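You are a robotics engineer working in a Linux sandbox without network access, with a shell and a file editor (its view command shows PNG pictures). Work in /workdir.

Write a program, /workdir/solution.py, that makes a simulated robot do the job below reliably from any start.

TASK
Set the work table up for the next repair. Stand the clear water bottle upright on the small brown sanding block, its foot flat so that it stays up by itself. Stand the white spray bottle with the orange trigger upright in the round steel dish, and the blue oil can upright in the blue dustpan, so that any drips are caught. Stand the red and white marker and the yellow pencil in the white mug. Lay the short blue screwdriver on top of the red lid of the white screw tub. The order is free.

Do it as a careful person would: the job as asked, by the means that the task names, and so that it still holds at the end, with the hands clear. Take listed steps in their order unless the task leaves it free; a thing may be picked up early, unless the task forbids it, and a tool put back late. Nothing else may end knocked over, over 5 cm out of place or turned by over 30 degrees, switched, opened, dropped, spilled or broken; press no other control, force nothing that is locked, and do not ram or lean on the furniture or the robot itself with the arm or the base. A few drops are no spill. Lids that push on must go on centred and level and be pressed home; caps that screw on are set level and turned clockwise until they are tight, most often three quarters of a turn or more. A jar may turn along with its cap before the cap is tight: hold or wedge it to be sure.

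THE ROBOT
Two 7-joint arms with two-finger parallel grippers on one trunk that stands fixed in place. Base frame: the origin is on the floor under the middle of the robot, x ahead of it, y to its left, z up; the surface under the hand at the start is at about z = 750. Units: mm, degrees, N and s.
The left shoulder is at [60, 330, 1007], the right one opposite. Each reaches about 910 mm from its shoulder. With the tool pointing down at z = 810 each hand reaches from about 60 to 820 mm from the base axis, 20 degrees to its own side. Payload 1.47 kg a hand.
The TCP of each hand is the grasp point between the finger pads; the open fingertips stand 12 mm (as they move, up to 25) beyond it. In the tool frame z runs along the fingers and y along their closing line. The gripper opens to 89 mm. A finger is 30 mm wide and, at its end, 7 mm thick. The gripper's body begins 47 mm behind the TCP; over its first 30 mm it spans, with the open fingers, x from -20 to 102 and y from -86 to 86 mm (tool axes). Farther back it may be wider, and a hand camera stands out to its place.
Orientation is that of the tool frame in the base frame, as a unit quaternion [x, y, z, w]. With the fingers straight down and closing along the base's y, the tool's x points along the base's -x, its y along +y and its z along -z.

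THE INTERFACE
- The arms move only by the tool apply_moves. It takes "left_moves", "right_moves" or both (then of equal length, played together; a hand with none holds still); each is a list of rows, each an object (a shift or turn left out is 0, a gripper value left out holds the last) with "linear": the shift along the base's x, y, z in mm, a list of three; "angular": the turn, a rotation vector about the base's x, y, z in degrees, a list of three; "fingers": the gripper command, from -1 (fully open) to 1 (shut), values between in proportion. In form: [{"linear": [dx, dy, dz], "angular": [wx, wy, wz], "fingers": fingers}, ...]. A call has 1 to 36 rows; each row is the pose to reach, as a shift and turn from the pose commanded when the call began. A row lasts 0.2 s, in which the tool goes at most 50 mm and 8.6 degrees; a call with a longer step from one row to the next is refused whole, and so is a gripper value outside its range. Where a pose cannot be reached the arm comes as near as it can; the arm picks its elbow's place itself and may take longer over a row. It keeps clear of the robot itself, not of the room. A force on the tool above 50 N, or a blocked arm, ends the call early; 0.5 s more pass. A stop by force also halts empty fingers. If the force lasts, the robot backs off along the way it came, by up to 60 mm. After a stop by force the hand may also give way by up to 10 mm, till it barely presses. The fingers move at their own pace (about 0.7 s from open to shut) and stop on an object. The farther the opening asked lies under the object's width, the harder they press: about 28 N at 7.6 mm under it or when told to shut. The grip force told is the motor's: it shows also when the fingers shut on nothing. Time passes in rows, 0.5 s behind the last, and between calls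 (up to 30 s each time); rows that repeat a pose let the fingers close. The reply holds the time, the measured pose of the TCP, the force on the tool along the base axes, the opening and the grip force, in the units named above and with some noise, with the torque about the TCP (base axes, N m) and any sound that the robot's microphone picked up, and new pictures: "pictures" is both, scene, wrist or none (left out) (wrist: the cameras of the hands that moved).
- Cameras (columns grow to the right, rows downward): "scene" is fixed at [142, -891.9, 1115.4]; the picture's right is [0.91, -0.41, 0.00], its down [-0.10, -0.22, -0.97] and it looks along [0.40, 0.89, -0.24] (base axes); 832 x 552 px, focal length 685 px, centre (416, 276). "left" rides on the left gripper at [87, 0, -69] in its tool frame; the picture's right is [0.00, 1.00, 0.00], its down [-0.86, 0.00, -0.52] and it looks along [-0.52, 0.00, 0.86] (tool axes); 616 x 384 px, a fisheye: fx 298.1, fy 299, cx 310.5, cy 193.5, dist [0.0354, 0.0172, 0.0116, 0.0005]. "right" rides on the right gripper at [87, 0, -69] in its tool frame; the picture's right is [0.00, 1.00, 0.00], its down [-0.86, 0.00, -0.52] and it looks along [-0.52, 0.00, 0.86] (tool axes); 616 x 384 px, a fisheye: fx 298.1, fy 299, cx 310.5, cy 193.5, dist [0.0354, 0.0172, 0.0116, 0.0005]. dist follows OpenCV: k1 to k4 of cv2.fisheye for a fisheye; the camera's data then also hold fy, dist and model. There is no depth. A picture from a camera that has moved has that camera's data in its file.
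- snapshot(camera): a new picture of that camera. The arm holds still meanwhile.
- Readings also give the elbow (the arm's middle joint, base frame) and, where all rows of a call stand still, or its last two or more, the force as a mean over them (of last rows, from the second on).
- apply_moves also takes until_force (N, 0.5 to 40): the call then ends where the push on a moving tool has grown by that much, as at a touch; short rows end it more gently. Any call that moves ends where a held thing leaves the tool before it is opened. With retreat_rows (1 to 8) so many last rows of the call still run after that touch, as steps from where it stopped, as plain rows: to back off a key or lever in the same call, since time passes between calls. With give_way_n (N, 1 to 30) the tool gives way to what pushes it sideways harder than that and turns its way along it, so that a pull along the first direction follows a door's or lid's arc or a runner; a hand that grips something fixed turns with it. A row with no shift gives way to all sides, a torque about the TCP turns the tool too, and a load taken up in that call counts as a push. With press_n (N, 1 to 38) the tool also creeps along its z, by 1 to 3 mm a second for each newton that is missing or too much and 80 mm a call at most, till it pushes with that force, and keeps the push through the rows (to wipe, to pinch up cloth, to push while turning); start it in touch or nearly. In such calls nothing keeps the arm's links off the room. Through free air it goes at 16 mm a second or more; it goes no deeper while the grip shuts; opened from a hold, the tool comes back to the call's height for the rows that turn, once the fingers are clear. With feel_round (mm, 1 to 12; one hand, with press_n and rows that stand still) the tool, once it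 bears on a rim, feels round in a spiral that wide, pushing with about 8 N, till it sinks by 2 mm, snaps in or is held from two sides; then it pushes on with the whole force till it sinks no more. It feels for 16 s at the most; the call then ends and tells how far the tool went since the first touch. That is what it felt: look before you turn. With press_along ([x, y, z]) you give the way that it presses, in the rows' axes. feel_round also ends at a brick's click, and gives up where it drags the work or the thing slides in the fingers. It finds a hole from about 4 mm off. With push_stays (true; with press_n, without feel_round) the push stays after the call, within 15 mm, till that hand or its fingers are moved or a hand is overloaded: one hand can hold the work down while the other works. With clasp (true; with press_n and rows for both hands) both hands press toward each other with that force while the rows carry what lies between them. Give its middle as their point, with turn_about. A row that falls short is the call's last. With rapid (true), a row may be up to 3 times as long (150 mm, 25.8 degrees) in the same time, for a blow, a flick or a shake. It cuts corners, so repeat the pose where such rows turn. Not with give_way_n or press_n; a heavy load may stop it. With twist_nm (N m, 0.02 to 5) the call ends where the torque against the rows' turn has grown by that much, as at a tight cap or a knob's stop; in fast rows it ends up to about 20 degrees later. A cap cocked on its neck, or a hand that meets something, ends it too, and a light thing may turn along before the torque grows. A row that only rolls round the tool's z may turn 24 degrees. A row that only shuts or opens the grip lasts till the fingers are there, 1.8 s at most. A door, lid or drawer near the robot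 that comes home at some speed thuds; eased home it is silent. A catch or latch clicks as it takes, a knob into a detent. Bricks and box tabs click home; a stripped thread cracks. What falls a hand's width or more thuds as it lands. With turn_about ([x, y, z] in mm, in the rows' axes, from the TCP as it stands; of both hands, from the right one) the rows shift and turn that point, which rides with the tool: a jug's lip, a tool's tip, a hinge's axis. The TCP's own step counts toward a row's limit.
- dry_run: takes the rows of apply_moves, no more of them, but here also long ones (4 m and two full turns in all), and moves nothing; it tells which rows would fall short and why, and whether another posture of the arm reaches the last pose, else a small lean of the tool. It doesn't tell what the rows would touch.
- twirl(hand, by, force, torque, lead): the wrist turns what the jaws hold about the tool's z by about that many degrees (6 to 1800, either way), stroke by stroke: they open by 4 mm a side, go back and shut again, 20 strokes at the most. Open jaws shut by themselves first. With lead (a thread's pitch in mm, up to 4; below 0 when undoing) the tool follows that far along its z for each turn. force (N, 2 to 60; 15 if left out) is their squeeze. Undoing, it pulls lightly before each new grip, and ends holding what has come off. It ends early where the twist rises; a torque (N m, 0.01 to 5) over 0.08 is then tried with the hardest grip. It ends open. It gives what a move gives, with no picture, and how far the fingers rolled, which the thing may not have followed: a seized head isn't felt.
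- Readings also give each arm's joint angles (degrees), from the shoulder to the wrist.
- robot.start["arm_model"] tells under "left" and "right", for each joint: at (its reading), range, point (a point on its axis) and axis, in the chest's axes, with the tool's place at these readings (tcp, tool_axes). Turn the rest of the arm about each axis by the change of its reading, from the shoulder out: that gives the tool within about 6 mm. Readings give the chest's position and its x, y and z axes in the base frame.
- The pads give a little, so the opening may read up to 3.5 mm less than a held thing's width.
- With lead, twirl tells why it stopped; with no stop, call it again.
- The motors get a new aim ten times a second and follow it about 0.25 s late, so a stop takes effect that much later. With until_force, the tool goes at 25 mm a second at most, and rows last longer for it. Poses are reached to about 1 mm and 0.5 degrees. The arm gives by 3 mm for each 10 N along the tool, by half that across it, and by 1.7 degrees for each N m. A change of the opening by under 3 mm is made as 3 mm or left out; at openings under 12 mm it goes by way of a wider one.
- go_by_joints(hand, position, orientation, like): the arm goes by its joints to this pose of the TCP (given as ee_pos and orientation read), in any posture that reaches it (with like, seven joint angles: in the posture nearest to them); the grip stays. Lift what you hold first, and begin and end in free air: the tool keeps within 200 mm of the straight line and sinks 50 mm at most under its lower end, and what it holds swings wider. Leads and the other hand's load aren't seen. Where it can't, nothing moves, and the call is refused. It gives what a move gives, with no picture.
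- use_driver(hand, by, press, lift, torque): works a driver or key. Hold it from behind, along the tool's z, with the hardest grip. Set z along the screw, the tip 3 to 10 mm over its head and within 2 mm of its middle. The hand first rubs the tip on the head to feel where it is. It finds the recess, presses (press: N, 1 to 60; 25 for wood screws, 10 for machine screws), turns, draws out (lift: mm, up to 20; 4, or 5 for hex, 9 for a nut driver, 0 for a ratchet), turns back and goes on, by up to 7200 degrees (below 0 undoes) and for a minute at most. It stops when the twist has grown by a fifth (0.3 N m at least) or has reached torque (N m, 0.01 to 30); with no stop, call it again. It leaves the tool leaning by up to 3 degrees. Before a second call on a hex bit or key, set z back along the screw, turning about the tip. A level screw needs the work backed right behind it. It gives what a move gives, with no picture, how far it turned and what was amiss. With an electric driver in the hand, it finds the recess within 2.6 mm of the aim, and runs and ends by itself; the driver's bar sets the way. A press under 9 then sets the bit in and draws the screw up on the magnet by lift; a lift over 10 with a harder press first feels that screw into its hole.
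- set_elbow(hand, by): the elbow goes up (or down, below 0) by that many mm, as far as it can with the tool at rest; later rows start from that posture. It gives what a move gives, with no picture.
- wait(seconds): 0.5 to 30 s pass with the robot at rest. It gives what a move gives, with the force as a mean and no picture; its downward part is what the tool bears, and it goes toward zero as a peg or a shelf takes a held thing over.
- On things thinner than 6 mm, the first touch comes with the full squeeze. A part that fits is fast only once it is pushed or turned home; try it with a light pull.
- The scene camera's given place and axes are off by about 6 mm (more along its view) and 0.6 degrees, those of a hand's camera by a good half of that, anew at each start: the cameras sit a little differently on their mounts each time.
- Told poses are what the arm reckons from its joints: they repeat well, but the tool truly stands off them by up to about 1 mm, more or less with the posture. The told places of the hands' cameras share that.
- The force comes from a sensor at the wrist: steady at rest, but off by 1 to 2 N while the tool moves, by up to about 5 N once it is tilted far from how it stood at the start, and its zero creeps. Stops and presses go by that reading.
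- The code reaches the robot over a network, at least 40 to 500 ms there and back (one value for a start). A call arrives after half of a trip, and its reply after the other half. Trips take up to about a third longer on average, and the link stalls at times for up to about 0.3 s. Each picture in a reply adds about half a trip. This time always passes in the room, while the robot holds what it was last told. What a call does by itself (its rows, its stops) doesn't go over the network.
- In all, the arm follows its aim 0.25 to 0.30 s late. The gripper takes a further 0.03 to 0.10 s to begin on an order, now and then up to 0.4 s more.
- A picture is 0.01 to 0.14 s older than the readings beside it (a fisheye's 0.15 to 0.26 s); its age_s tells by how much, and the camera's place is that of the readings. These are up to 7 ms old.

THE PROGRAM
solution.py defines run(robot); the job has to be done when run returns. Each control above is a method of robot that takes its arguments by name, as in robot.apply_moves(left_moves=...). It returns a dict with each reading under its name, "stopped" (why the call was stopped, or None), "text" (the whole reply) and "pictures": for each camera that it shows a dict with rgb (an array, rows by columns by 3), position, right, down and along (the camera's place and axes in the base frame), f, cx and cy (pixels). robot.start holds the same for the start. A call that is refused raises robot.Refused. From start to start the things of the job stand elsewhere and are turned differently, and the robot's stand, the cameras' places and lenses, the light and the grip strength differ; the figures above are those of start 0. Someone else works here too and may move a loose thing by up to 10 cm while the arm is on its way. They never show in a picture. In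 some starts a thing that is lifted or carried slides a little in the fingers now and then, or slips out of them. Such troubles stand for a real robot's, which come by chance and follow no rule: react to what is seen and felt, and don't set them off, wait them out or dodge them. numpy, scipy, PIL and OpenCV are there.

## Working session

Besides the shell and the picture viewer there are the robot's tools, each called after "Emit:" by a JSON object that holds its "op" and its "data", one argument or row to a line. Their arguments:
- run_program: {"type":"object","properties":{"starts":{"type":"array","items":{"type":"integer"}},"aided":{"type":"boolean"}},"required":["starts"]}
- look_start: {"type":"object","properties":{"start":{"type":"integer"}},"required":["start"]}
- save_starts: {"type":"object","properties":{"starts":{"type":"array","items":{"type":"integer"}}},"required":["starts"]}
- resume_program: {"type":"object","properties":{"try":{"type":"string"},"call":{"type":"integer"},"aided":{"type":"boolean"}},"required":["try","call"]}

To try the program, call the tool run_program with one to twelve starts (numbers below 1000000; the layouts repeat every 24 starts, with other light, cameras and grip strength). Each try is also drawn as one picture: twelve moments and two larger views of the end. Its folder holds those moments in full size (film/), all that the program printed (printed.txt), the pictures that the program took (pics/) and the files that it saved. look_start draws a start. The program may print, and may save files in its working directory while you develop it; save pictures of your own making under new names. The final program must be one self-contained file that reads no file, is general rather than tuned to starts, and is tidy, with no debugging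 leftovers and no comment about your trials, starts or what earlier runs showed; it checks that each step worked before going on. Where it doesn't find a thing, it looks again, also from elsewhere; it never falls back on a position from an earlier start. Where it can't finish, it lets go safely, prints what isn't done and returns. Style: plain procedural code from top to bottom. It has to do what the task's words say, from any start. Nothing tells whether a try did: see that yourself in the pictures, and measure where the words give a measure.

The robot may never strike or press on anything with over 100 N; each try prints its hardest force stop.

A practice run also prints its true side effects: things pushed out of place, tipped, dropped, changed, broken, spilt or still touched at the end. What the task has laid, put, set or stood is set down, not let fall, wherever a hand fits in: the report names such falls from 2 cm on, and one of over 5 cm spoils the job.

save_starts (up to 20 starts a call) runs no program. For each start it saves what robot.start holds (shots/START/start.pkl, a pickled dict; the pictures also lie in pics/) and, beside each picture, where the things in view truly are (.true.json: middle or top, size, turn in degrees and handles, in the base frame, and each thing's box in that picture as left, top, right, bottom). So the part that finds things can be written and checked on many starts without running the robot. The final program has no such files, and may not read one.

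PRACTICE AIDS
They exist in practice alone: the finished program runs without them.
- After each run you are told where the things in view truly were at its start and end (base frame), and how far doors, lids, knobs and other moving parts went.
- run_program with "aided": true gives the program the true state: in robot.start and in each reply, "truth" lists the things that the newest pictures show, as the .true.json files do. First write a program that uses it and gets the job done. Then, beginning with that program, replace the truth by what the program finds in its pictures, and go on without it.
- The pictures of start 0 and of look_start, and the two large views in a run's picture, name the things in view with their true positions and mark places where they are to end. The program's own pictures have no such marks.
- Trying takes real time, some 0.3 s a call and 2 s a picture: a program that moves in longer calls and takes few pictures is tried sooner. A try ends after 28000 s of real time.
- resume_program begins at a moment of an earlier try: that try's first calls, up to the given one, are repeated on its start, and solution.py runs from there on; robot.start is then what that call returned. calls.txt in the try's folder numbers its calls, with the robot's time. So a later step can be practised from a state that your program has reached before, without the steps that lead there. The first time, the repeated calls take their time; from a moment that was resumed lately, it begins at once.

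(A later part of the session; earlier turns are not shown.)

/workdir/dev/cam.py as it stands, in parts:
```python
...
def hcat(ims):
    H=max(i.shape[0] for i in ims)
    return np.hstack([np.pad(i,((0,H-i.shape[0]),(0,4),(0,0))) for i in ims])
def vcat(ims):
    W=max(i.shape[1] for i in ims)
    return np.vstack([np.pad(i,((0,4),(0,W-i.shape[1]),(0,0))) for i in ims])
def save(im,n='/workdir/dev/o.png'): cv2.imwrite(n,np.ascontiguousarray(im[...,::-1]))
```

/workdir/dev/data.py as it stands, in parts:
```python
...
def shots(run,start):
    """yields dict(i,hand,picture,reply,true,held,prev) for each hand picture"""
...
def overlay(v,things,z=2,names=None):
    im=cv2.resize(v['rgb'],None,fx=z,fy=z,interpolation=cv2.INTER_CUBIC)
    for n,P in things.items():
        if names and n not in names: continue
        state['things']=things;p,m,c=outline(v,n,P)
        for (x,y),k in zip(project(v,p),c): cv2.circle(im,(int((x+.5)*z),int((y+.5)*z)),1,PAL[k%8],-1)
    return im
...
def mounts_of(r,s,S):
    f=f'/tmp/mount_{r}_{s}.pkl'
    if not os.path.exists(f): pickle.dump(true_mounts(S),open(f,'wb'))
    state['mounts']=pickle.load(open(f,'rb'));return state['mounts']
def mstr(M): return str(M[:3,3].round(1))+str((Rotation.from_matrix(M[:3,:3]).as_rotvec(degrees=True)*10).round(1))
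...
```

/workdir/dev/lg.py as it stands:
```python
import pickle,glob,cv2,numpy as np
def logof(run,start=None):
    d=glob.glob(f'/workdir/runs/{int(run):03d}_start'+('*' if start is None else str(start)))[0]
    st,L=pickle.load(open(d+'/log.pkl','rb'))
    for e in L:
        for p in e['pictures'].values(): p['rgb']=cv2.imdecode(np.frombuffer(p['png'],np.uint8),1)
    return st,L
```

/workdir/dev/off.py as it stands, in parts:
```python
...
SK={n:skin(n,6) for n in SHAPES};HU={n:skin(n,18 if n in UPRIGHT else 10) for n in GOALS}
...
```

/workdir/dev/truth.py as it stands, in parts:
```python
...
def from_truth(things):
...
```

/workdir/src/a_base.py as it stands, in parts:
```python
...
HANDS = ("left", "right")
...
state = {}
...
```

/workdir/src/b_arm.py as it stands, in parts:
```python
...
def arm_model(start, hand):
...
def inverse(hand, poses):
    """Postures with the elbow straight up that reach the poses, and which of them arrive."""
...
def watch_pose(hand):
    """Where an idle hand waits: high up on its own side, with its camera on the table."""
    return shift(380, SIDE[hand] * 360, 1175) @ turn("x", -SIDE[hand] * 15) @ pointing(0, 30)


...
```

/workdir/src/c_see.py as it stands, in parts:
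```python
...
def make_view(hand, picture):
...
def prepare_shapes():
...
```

Emit:
{"op": "run_program", "data": {
  "starts": [20,21,22,23,26,27],
  "aided": true
}}

```text
start 20: the program ran to its end; ended at 459 s after 231 calls; force stops 0; side effects: none; picture: runs/008_start20/film.png
truly, at the start (base frame, mm): marker pen middle [315.0, -2.0, 759.0], turned 81.0 degrees; mug middle [618.0, 50.0, 797.0], turned 0.0 degrees; pencil middle [412.0, 162.0, 754.0], turned -23.0 degrees; oil can middle [621.0, 191.0, 843.0], turned 6.0 degrees; dustpan middle [607.0, -270.0, 782.0], turned 86.0 degrees; stubby screwdriver middle [407.0, 91.0, 765.0], turned 5.0 degrees; lid middle [760.0, 40.0, 816.0], turned -90.0 degrees; water bottle middle [400.0, -360.0, 856.0], turned -90.0 degrees; sanding block middle [360.0, -220.0, 765.0], turned -90.0 degrees; degreaser spray middle [367.0, 489.0, 885.0], turned 73.0 degrees; steel parts dish middle [371.0, 311.0, 771.0], turned 85.0 degrees; lid middle [400.0, -360.0, 960.0], turned -90.0 degrees; degreaser spray trigger middle [357.0, 453.0, 975.0], turned to -0.0 degrees (shut 0.0, open 20.0)
truly, at the end (base frame, mm): marker pen middle [586.0, 40.0, 822.0], turned -145.0 degrees; mug middle [618.0, 50.0, 797.0], turned 0.0 degrees; pencil middle [612.0, 34.0, 828.0], turned 104.0 degrees; oil can middle [606.0, -234.0, 847.0], turned 139.0 degrees; dustpan middle [607.0, -270.0, 782.0], turned 86.0 degrees; stubby screwdriver middle [753.0, 39.0, 836.0], turned 13.0 degrees; lid middle [760.0, 40.0, 816.0], turned -90.0 degrees; water bottle middle [361.0, -219.0, 886.0], turned -59.0 degrees; sanding block middle [360.0, -220.0, 765.0], turned -90.0 degrees; degreaser spray middle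 [370.0, 310.0, 899.0], turned 36.0 degrees; steel parts dish middle [371.0, 311.0, 771.0], turned 85.0 degrees; degreaser spray trigger middle [340.0, 288.0, 989.0], turned to -0.0 degrees (shut 0.0, open 20.0); lid middle [361.0, -219.0, 990.0], turned -59.0 degrees; base plate middle [606.0, 403.0, 839.0], turned 5.0 degrees; desk fan middle [697.0, 419.0, 841.0], turned 5.0 degrees
truly, parts that move: degreaser spray trigger turns from 0 (shut) to 20 (open) degrees: -0 at the start, -0 to -0 on the way, -0 at the end; speed dial turns from 0 (shut) to 120 (open) degrees: 0 at the start, 0 to 0 on the way, 0 at the end; tilt joint turns from 0 (shut) to 45 (open) degrees: 13.6 at the start, 13.6 to 13.6 on the way, 13.6 at the end
[27 41s] survey (['pan 5/-0'], '')
[27 41s] plan screwdriver right 6
[54 111s] plan marker left 11
[86 169s] update marker 0.31>0.62 56.0 29
[86 169s] relay pencil right 15
[111 224s] plan pencil right 19
[136 274s] touch pencil True [ 0.9 -0.4 -5.9]
[142 281s] update pencil 0.07>0.64 51.0 216
[142 281s] no plan pencil
[142 281s] plan can left 9
[151 304s] update pencil 0.00>0.53 40.0 167
[173 357s] plan spray left 1
[200 408s] plan bottle right 1
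Done: all six things were seen in their places.
real 746 s, cpu 135, in calls 530

start 21: the program ran to its end; ended at 475 s after 237 calls; force stops 0; side effects: none; picture: runs/008_start21/film.png
truly, at the start (base frame, mm): marker pen middle [380.0, 39.0, 759.0], turned -87.0 degrees; mug middle [664.0, 86.0, 797.0], turned -16.0 degrees; pencil middle [462.0, 187.0, 754.0], turned 15.0 degrees; oil can middle [691.0, 220.0, 843.0], turned 179.0 degrees; dustpan middle [696.0, -297.0, 782.0], turned 114.0 degrees; stubby screwdriver middle [526.0, 78.0, 765.0], turned 180.0 degrees; lid middle [810.0, 40.0, 816.0], turned -90.0 degrees; water bottle middle [450.0, -360.0, 856.0], turned -90.0 degrees; sanding block middle [410.0, -220.0, 765.0], turned -90.0 degrees; degreaser spray middle [458.0, 576.0, 885.0], turned 0.0 degrees; steel parts dish middle [482.0, 408.0, 771.0], turned 24.0 degrees; lid middle [450.0, -360.0, 960.0], turned -90.0 degrees; degreaser spray trigger middle [421.0, 576.0, 975.0], turned to -0.0 degrees (shut 0.0, open 20.0)
truly, at the end (base frame, mm): marker pen middle [648.0, 73.0, 823.0], turned -97.0 degrees; mug middle [664.0, 86.0, 797.0], turned -16.0 degrees; pencil middle [630.0, 101.0, 828.0], turned -10.0 degrees; oil can middle [678.0, -278.0, 846.0], turned 95.0 degrees; dustpan middle [696.0, -297.0, 782.0], turned 114.0 degrees; stubby screwdriver middle [819.0, 39.0, 836.0], turned -176.0 degrees; lid middle [810.0, 40.0, 816.0], turned -90.0 degrees; water bottle middle [410.0, -222.0, 886.0], turned -65.0 degrees; sanding block middle [410.0, -220.0, 765.0], turned -90.0 degrees; degreaser spray middle [482.0, 410.0, 899.0], turned -17.0 degrees; steel parts dish middle [482.0, 408.0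, 771.0], turned 24.0 degrees; degreaser spray trigger middle [447.0, 420.0, 989.0], turned to -0.0 degrees (shut 0.0, open 20.0); lid middle [410.0, -222.0, 990.0], turned -65.0 degrees; base plate middle [656.0, 403.0, 839.0], turned 5.0 degrees
truly, parts that move: degreaser spray trigger turns from 0 (shut) to 20 (open) degrees: -0 at the start, -0 to -0 on the way, -0 at the end; tilt joint turns from 0 (shut) to 45 (open) degrees: 13.6 at the start, 13.6 to 13.6 on the way, 13.6 at the end; speed dial turns from 0 (shut) to 120 (open) degrees: 0 at the start, 0 to 0 on the way, 0 at the end
[27 46s] survey ([], '')
[27 46s] plan screwdriver right 5
[55 121s] plan marker right 10
[83 178s] update marker 0.14>0.81 77.0 29
[83 178s] plan pencil right 17
[93 196s]   ~moved pencil [462. 187. 754.] -> [477. 131. 754.] tilt 54 yaw 12.0
[95 200s] update pencil 0.00>0.88 109.0 63
Trouble: the pencil has been moved.
[96 204s] plan pencil right 17
[117 246s] touch pencil True [ 0.2  0.7 -5.1]
[149 294s] search pencil 0.73
[149 294s] plan can right 4
[168 344s] update pan 0.73>0.85 151.0 6
[177 363s] plan spray left 1
[206 420s] plan bottle right 0
[237 474s] update pan 0.66>0.79 128.0 6
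Done: all six things were seen in their places.
real 756 s, cpu 121, in calls 557

start 22: the program ran to its end; ended at 399 s after 225 calls; force stops 0; side effects: none; picture: runs/008_start22/film.png
truly, at the start (base frame, mm): marker pen middle [400.0, -16.0, 759.0], turned -9.0 degrees; mug middle [606.0, 61.0, 797.0], turned -76.0 degrees; pencil middle [500.0, 137.0, 754.0], turned 110.0 degrees; oil can middle [680.0, 274.0, 843.0], turned -163.0 degrees; dustpan middle [672.0, -201.0, 782.0], turned 176.0 degrees; stubby screwdriver middle [336.0, 190.0, 765.0], turned 161.0 degrees; lid middle [760.0, 90.0, 816.0], turned -90.0 degrees; water bottle middle [400.0, -310.0, 856.0], turned -90.0 degrees; sanding block middle [360.0, -170.0, 765.0], turned -90.0 degrees; degreaser spray middle [497.0, 562.0, 885.0], turned 107.0 degrees; steel parts dish middle [477.0, 330.0, 771.0], turned -100.0 degrees; lid middle [400.0, -310.0, 960.0], turned -90.0 degrees; degreaser spray trigger middle [508.0, 526.0, 975.0], turned to -0.0 degrees (shut 0.0, open 20.0); screw middle [593.0, 511.0, 900.0], turned 5.0 degrees; base plate middle [606.0, 453.0, 839.0], turned 5.0 degrees; desk fan middle [697.0, 469.0, 841.0], turned 5.0 degrees
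truly, at the end (base frame, mm): marker pen middle [585.0, 85.0, 823.0], turned -10.0 degrees; mug middle [606.0, 62.0, 797.0], turned -76.0 degrees; pencil middle [613.0, 61.0, 829.0], turned -80.0 degrees; oil can middle [652.0, -201.0, 846.0], turned 177.0 degrees; dustpan middle [672.0, -201.0, 782.0], turned 176.0 degrees; stubby screwdriver middle [768.0, 97.0, 836.0], turned -146.0 degrees; lid middle [761.0, 90.0, 816.0], turned -90.0 degrees; water bottle middle [361.0, -172.0, 886.0], turned -66.0 degrees; sanding block middle [360.0, -170.0, 765.0], turned -90.0 degrees; degreaser spray middle [478.0, 329.0, 899.0], turned 77.0 degrees; steel parts dish middle [477.0, 330.0, 771.0], turned -100.0 degrees; degreaser spray trigger middle [469.0, 294.0, 989.0], turned to -0.0 degrees (shut 0.0, open 20.0); lid middle [361.0, -172.0, 990.0], turned -66.0 degrees; base plate middle [606.0, 453.0, 839.0], turned 5.0 degrees; desk fan middle [697.0, 469.0, 841.0], turned 5.0 degrees
truly, parts that move: degreaser spray trigger turns from 0 (shut) to 20 (open) degrees: -0 at the start, -0 to -0 on the way, -0 at the end; speed dial turns from 0 (shut) to 120 (open) degrees: 0 at the start, 0 to 0 on the way, 0 at the end; tilt joint turns from 0 (shut) to 45 (open) degrees: 13.6 at the start, 13.6 to 13.6 on the way, 13.6 at the end
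[27 38s] survey ([], '')
[27 38s] plan screwdriver right 5
[56 108s] plan marker right 9
[81 150s] slide marker 17 0.51 [-7.  2. -0.]
[85 157s] update marker 0.08>0.53 52.0 39
[85 157s] relay pencil right 11
[91 172s] update pencil 0.58>0.81 44.0 4
[97 181s]   ~moved pencil [500. 137. 754.] -> [497. 136. 754.] tilt 2 yaw 110.0
[108 202s] plan pencil right 11
[114 212s] update pencil 0.68>0.84 72.0 4
[132 245s] touch pencil True [0.3 0.2 4.1]
[138 251s] update pencil 0.06>0.75 58.0 179
[138 251s] plan can left 3
[146 265s] update can 0.58>0.76 248.0 5
[168 307s] update can 0.56>0.73 122.0 9
[168 307s] plan spray left 1
[195 354s] plan bottle right 0
[225 399s] update pan 0.63>0.78 137.0 8
[225 399s] update can 0.47>0.71 116.0 15
Done: all six things were seen in their places.
real 669 s, cpu 124, in calls 480

start 23: the program ran to its end; ended at 455 s after 234 calls; force stops 0; side effects: none; picture: runs/008_start23/film.png
truly, at the start (base frame, mm): marker pen middle [454.0, -201.0, 759.0], turned 57.0 degrees; mug middle [441.0, -56.0, 797.0], turned 104.0 degrees; pencil middle [330.0, -82.0, 754.0], turned -106.0 degrees; oil can middle [654.0, 131.0, 843.0], turned -178.0 degrees; dustpan middle [660.0, -212.0, 782.0], turned -90.0 degrees; stubby screwdriver middle [424.0, 119.0, 765.0], turned 164.0 degrees; lid middle [760.0, -10.0, 816.0], turned -90.0 degrees; water bottle middle [400.0, -410.0, 856.0], turned -90.0 degrees; sanding block middle [360.0, -270.0, 765.0], turned -90.0 degrees; degreaser spray middle [404.0, 466.0, 885.0], turned 11.0 degrees; steel parts dish middle [440.0, 244.0, 771.0], turned 5.0 degrees; lid middle [400.0, -410.0, 960.0], turned -90.0 degrees; degreaser spray trigger middle [368.0, 460.0, 975.0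], turned to -0.0 degrees (shut 0.0, open 20.0); base plate middle [606.0, 353.0, 839.0], turned 5.0 degrees
truly, at the end (base frame, mm): marker pen middle [432.0, -60.0, 823.0], turned 134.0 degrees; mug middle [441.0, -56.0, 797.0], turned 104.0 degrees; pencil middle [466.0, -70.0, 829.0], turned 34.0 degrees; oil can middle [682.0, -276.0, 847.0], turned 143.0 degrees; dustpan middle [660.0, -212.0, 782.0], turned -90.0 degrees; stubby screwdriver middle [756.0, -17.0, 836.0], turned 69.0 degrees; lid middle [760.0, -10.0, 816.0], turned -90.0 degrees; water bottle middle [359.0, -269.0, 886.0], turned -70.0 degrees; sanding block middle [360.0, -270.0, 765.0], turned -90.0 degrees; degreaser spray middle [440.0, 247.0, 899.0], turned -17.0 degrees; steel parts dish middle [440.0, 244.0, 771.0], turned 5.0 degrees; lid middle [359.0, -269.0, 990.0], turned -70.0 degrees; degreaser spray trigger middle [405.0, 258.0, 989.0], turned to -0.0 degrees (shut 0.0, open 20.0); base plate middle [606.0, 353.0, 839.0], turned 5.0 degrees; desk fan middle [697.0, 369.0, 841.0], turned 5.0 degrees
truly, parts that move: degreaser spray trigger turns from 0 (shut) to 20 (open) degrees: -0 at the start, -0 to -0 on the way, -0 at the end; speed dial turns from 0 (shut) to 120 (open) degrees: 0 at the start, 0 to 0 on the way, 0 at the end; tilt joint turns from 0 (shut) to 45 (open) degrees: 13.6 at the start, 13.6 to 13.6 on the way, 13.6 at the end
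[29 41s] survey ([], '')
[29 41s] plan screwdriver right 18
[56 112s] relay marker left 11
[83 166s] plan marker right 9
[113 224s] update marker 0.08>0.65 50.0 30
[113 224s] plan pencil left 20
[145 287s] update pencil 0.19>0.75 56.0 183
[145 287s] plan can right 2
[154 308s] update can 0.71>0.84 219.0 3
[176 355s] plan spray left 1
[203 404s] plan bottle right 1
[234 454s] update marker 0.60>0.75 71.0 20
Done: all six things were seen in their places.
real 725 s, cpu 130, in calls 519

start 26: the program ran to its end; ended at 481 s after 227 calls; force stops 0; side effects: oil can was let fall 4 cm into its place; picture: runs/008_start26/film.png
truly, at the start (base frame, mm): marker pen middle [430.0, -11.0, 759.0], turned -7.0 degrees; mug middle [668.0, 50.0, 797.0], turned 0.0 degrees; pencil middle [439.0, 59.0, 754.0], turned -21.0 degrees; oil can middle [591.0, 196.0, 843.0], turned -89.0 degrees; dustpan middle [674.0, -267.0, 782.0], turned 79.0 degrees; stubby screwdriver middle [467.0, 150.0, 765.0], turned 0.0 degrees; lid middle [810.0, 40.0, 816.0], turned -90.0 degrees; water bottle middle [450.0, -360.0, 856.0], turned -90.0 degrees; sanding block middle [410.0, -220.0, 765.0], turned -90.0 degrees; degreaser spray middle [415.0, 520.0, 885.0], turned -55.0 degrees; steel parts dish middle [433.0, 269.0, 771.0], turned -14.0 degrees; lid middle [450.0, -360.0, 960.0], turned -90.0 degrees; degreaser spray trigger middle [394.0, 550.0, 975.0], turned to -0.0 degrees (shut 0.0, open 20.0)
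truly, at the end (base frame, mm): marker pen middle [643.0, 34.0, 821.0], turned 91.0 degrees; mug middle [668.0, 50.0, 797.0], turned 0.0 degrees; pencil middle [634.0, 61.0, 828.0], turned -17.0 degrees; oil can middle [680.0, -186.0, 847.0], turned -145.0 degrees; dustpan middle [674.0, -267.0, 782.0], turned 79.0 degrees; stubby screwdriver middle [817.0, 41.0, 836.0], turned 172.0 degrees; lid middle [810.0, 40.0, 816.0], turned -90.0 degrees; water bottle middle [409.0, -218.0, 886.0], turned -73.0 degrees; sanding block middle [410.0, -220.0, 765.0], turned -90.0 degrees; degreaser spray middle [433.0, 270.0, 899.0], turned -88.0 degrees; steel parts dish middle [433.0, 269.0, 771.0], turned -14.0 degrees; degreaser spray trigger middle [432.0, 307.0, 989.0], turned to -0.0 degrees (shut 0.0, open 20.0); lid middle [409.0, -218.0, 990.0], turned -73.0 degrees; base plate middle [656.0, 403.0, 839.0], turned 5.0 degrees
truly, parts that move: degreaser spray trigger turns from 0 (shut) to 20 (open) degrees: -0 at the start, -0 to -0 on the way, -0 at the end; tilt joint turns from 0 (shut) to 45 (open) degrees: 13.6 at the start, 13.6 to 13.6 on the way, 13.6 at the end; speed dial turns from 0 (shut) to 120 (open) degrees: 0 at the start, 0 to 0 on the way, 0 at the end
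[27 45s] survey ([], '')
[27 45s] relay screwdriver right 16
[50 119s] plan screwdriver left 5
[69 155s]   ~slid stubby screwdriver [16.  0. 27.] -> [13.  0. 34.] [818.  40. 857.] tilt 8 open 30.4
[74 166s] touch screwdriver True [ 0.8 -0.   7.4]
[80 172s] update screwdriver 0.67>0.83 81.0 10
[80 172s] plan marker right 10
[112 236s] update marker 0.16>0.69 72.0 36
[112 236s] plan pencil right 18
[136 289s] touch pencil True [-0.   0.8 -3.6]
[138 289s] update marker 0.26>0.60 65.0 11
[142 299s] update pencil 0.12>0.62 41.0 197
[142 299s] relay pencil left 23
[150 320s] update pencil 0.01>0.62 64.0 199
Trouble: the pencil has been moved.
[150 320s] plan can right 5
[167 357s] STOPPED stopped in row 32 (right hand): the held thing left the tool; the commanded pose is now the measured one
[167 357s]   ~slid oil can [ 10. -12.  41.] -> [-21. -10.  94.] [ 680. -186.  847.] tilt 0 open 0.0
Trouble: the right arm stopped: stopped in row 32 (right hand): the held thing left the tool; the commanded pose is now the measured one.
[171 373s] update can 0.10>0.71 186.0 76
[171 373s] plan spray left 1
[198 427s] plan bottle right 1
Done: all six things were seen in their places.
real 732 s, cpu 127, in calls 544

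start 27: the program ran to its end; ended at 354 s after 201 calls; force stops 0; side effects: none; picture: runs/008_start27/film.png
truly, at the start (base frame, mm): marker pen middle [451.0, -181.0, 759.0], turned 69.0 degrees; mug middle [618.0, 50.0, 797.0], turned 0.0 degrees; pencil middle [359.0, 54.0, 754.0], turned -152.0 degrees; oil can middle [689.0, 185.0, 843.0], turned 165.0 degrees; dustpan middle [660.0, -162.0, 782.0], turned -90.0 degrees; stubby screwdriver middle [375.0, 163.0, 765.0], turned 45.0 degrees; lid middle [760.0, 40.0, 816.0], turned -90.0 degrees; water bottle middle [400.0, -360.0, 856.0], turned -90.0 degrees; sanding block middle [360.0, -220.0, 765.0], turned -90.0 degrees; degreaser spray middle [335.0, 578.0, 885.0], turned 82.0 degrees; steel parts dish middle [400.0, 300.0, 771.0], turned -90.0 degrees; lid middle [400.0, -360.0, 960.0], turned -90.0 degrees; degreaser spray trigger middle [329.0, 542.0, 975.0], turned to -0.0 degrees (shut 0.0, open 20.0)
truly, at the end (base frame, mm): marker pen middle [588.0, 39.0, 822.0], turned -144.0 degrees; mug middle [618.0, 50.0, 797.0], turned 0.0 degrees; pencil middle [602.0, 71.0, 830.0], turned 113.0 degrees; oil can middle [652.0, -236.0, 847.0], turned 71.0 degrees; dustpan middle [660.0, -162.0, 782.0], turned -90.0 degrees; stubby screwdriver middle [753.0, 38.0, 836.0], turned 16.0 degrees; lid middle [760.0, 40.0, 816.0], turned -90.0 degrees; water bottle middle [362.0, -219.0, 886.0], turned -59.0 degrees; sanding block middle [360.0, -220.0, 765.0], turned -90.0 degrees; degreaser spray middle [402.0, 300.0, 899.0], turned 37.0 degrees; steel parts dish middle [400.0, 300.0, 771.0], turned -90.0 degrees; degreaser spray trigger middle [372.0, 278.0, 989.0],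 turned to -0.0 degrees (shut 0.0, open 20.0); lid middle [362.0, -219.0, 990.0], turned -59.0 degrees; base plate middle [606.0, 403.0, 839.0], turned 5.0 degrees; desk fan middle [697.0, 419.0, 841.0], turned 5.0 degrees
truly, parts that move: degreaser spray trigger turns from 0 (shut) to 20 (open) degrees: -0 at the start, -0 to -0 on the way, -0 at the end; speed dial turns from 0 (shut) to 120 (open) degrees: 0 at the start, 0 to 0 on the way, 0 at the end; tilt joint turns from 0 (shut) to 45 (open) degrees: 13.6 at the start, 13.6 to 13.6 on the way, 13.6 at the end
[27 34s] search spray 0.58
[27 34s] survey (['can 5/1'], '')
[27 34s] plan screwdriver left 6
[32 70s] update spray 0.30>0.61 30.0 141
[55 102s] plan marker left 20
[83 148s] update marker 0.36>0.67 58.0 30
[83 148s] plan pencil left 18
[112 196s] update pencil 0.04>0.68 58.0 180
[112 196s] plan can right 5
[119 212s] update spray 0.08>0.66 38.0 141
[141 258s] plan spray left 1
[170 308s] plan bottle right 1
Done: all six things were seen in their places.
real 615 s, cpu 120, in calls 429
```

View /workdir/runs/008_start26/film.png

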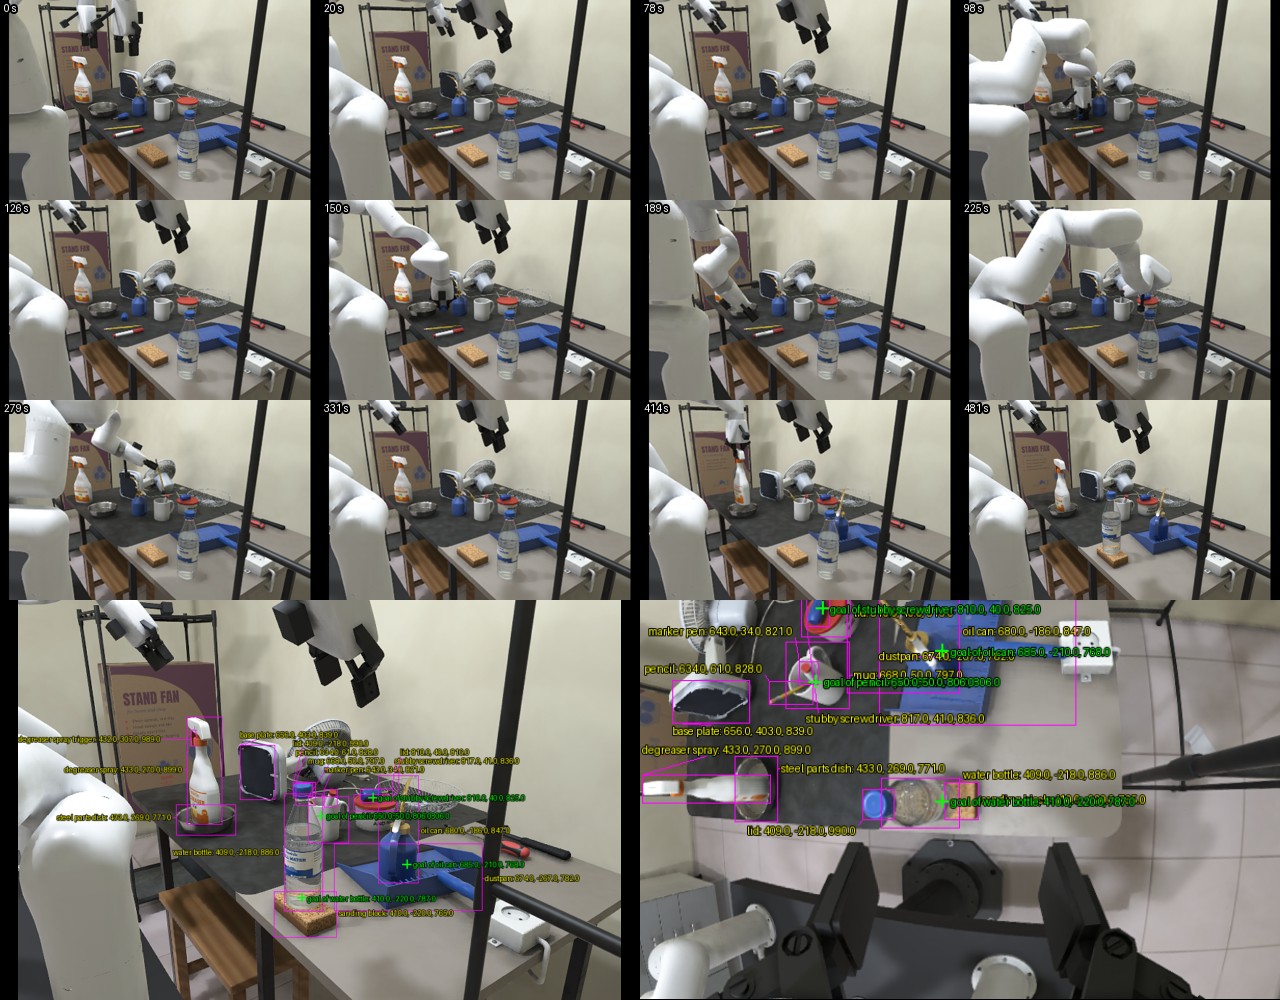

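```bash
cd /workdir/dev && cat > rep.py <<'E'
from data import *
import off
def moment(run,start,i,n=2):
    "state as it was just before the look whose last picture is call i (0-based); returns its views"
    st,L=logof(run,start) if (run,start)!=moment.key else moment.log
    moment.key=(run,start);moment.log=(st,L)
    state.clear();rep=dict(st)
    for e in L[:i+1]: rep.update({k:v for k,v in e.items() if k!='pictures'})
    e=L[i]
    state.update(reply=rep,arms={h:arm_model(st,h) for h in HANDS},skins=SK,hulls=HU,things=dict(e['things']),held=e['held'],mounts=dict(e['mounts']),lost=set(e['lost']),handled=set(e['handled']))
    state['home']={h:inverse(h,watch_pose(h)[None])[0][0] for h in HANDS};prepare_shapes()
    for k,v in e.get('more',{}).items(): state[k]=v
    V=[make_view(c,p) for x in L[i-n+1:i+1] for c,p in x['pictures'].items()]
    return V,L
moment.key=None
def show(V,things,names=None,z=1.5): 
    keep=state['things'];im=hcat([overlay(v,things,z=z,names=names) for v in V]);state['things']=keep;return im
def truth_at(L,i):
    T={}
    keep=state['things']
    for e in L[:i+1]:
        state['things']=T;T=dict(T,**from_truth(e.get('truth',[])))
    state['things']=keep;return T
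E
export OMP_NUM_THREADS=1; python - <<'E'
from rep import *
rows=[]
for s,i,n in ((20,141,'pencil'),(26,141,'pencil'),(27,31,'spray')):
    V,L=moment(8,s,i);T=L[i+1]['things'];rows.append(show(V,T,[n,'mug','marker']))
    print((np.linalg.inv(T['mug'])@T[n])[:3].round(2))
save(vcat(rows))
for s in (20,21,22,23,26,27):
    V,L=moment(8,s,40);M=dict(state['mounts'])
    S=shots(8,s);Mt=mounts_of(8,s,S);print(s,*[mstr(np.linalg.inv(Mt[h])@M[h]) for h in HANDS])
E
```

```text
[[ 1.  -0.3  0.  58.5]
 [ 0.3  1.   0.  28.4]
 [ 0.   0.   1.   0. ]]
[[  0.1  -1.    0.   24.7]
 [  1.    0.1   0.  104.5]
 [  0.    0.    1.   -0. ]]
[[   0.7   -0.8    0.  -260.8]
 [   0.8    0.7    0.   650.2]
 [   0.     0.     1.     0. ]]
20 [-2.  -0.4  0.3][0.4 2.  0.9] [-2.5 -3.3 -0.5][-3.6  4.3  1.2]
21 [-0.3  0.4  1.1][-0.4  1.4  0.7] [ 2.6  1.1 -1.4][ 1.9 -3.3 -0.4]
22 [-3.8 -0.9 -0.7][-0.3  2.6 -0.5] [-2.9 -2.1 -3.2][-1.6  2.6 -0.7]
23 [-0.6 -1.8  0.6][-2.2 -0.4  1.3] [-3.  -1.4  0.2][1.5 4.1 1.6]
26 [-3.7  1.9  1.9][1.9 3.4 0.7] [-2.  -1.6 -1.8][0.5 3.8 1.2]
27 [ 0.8 -2.7 -1.8][-1.9 -0.5 -0.3] [-1.3 -1.8 -1.6][-3.   3.5  3.2]
```

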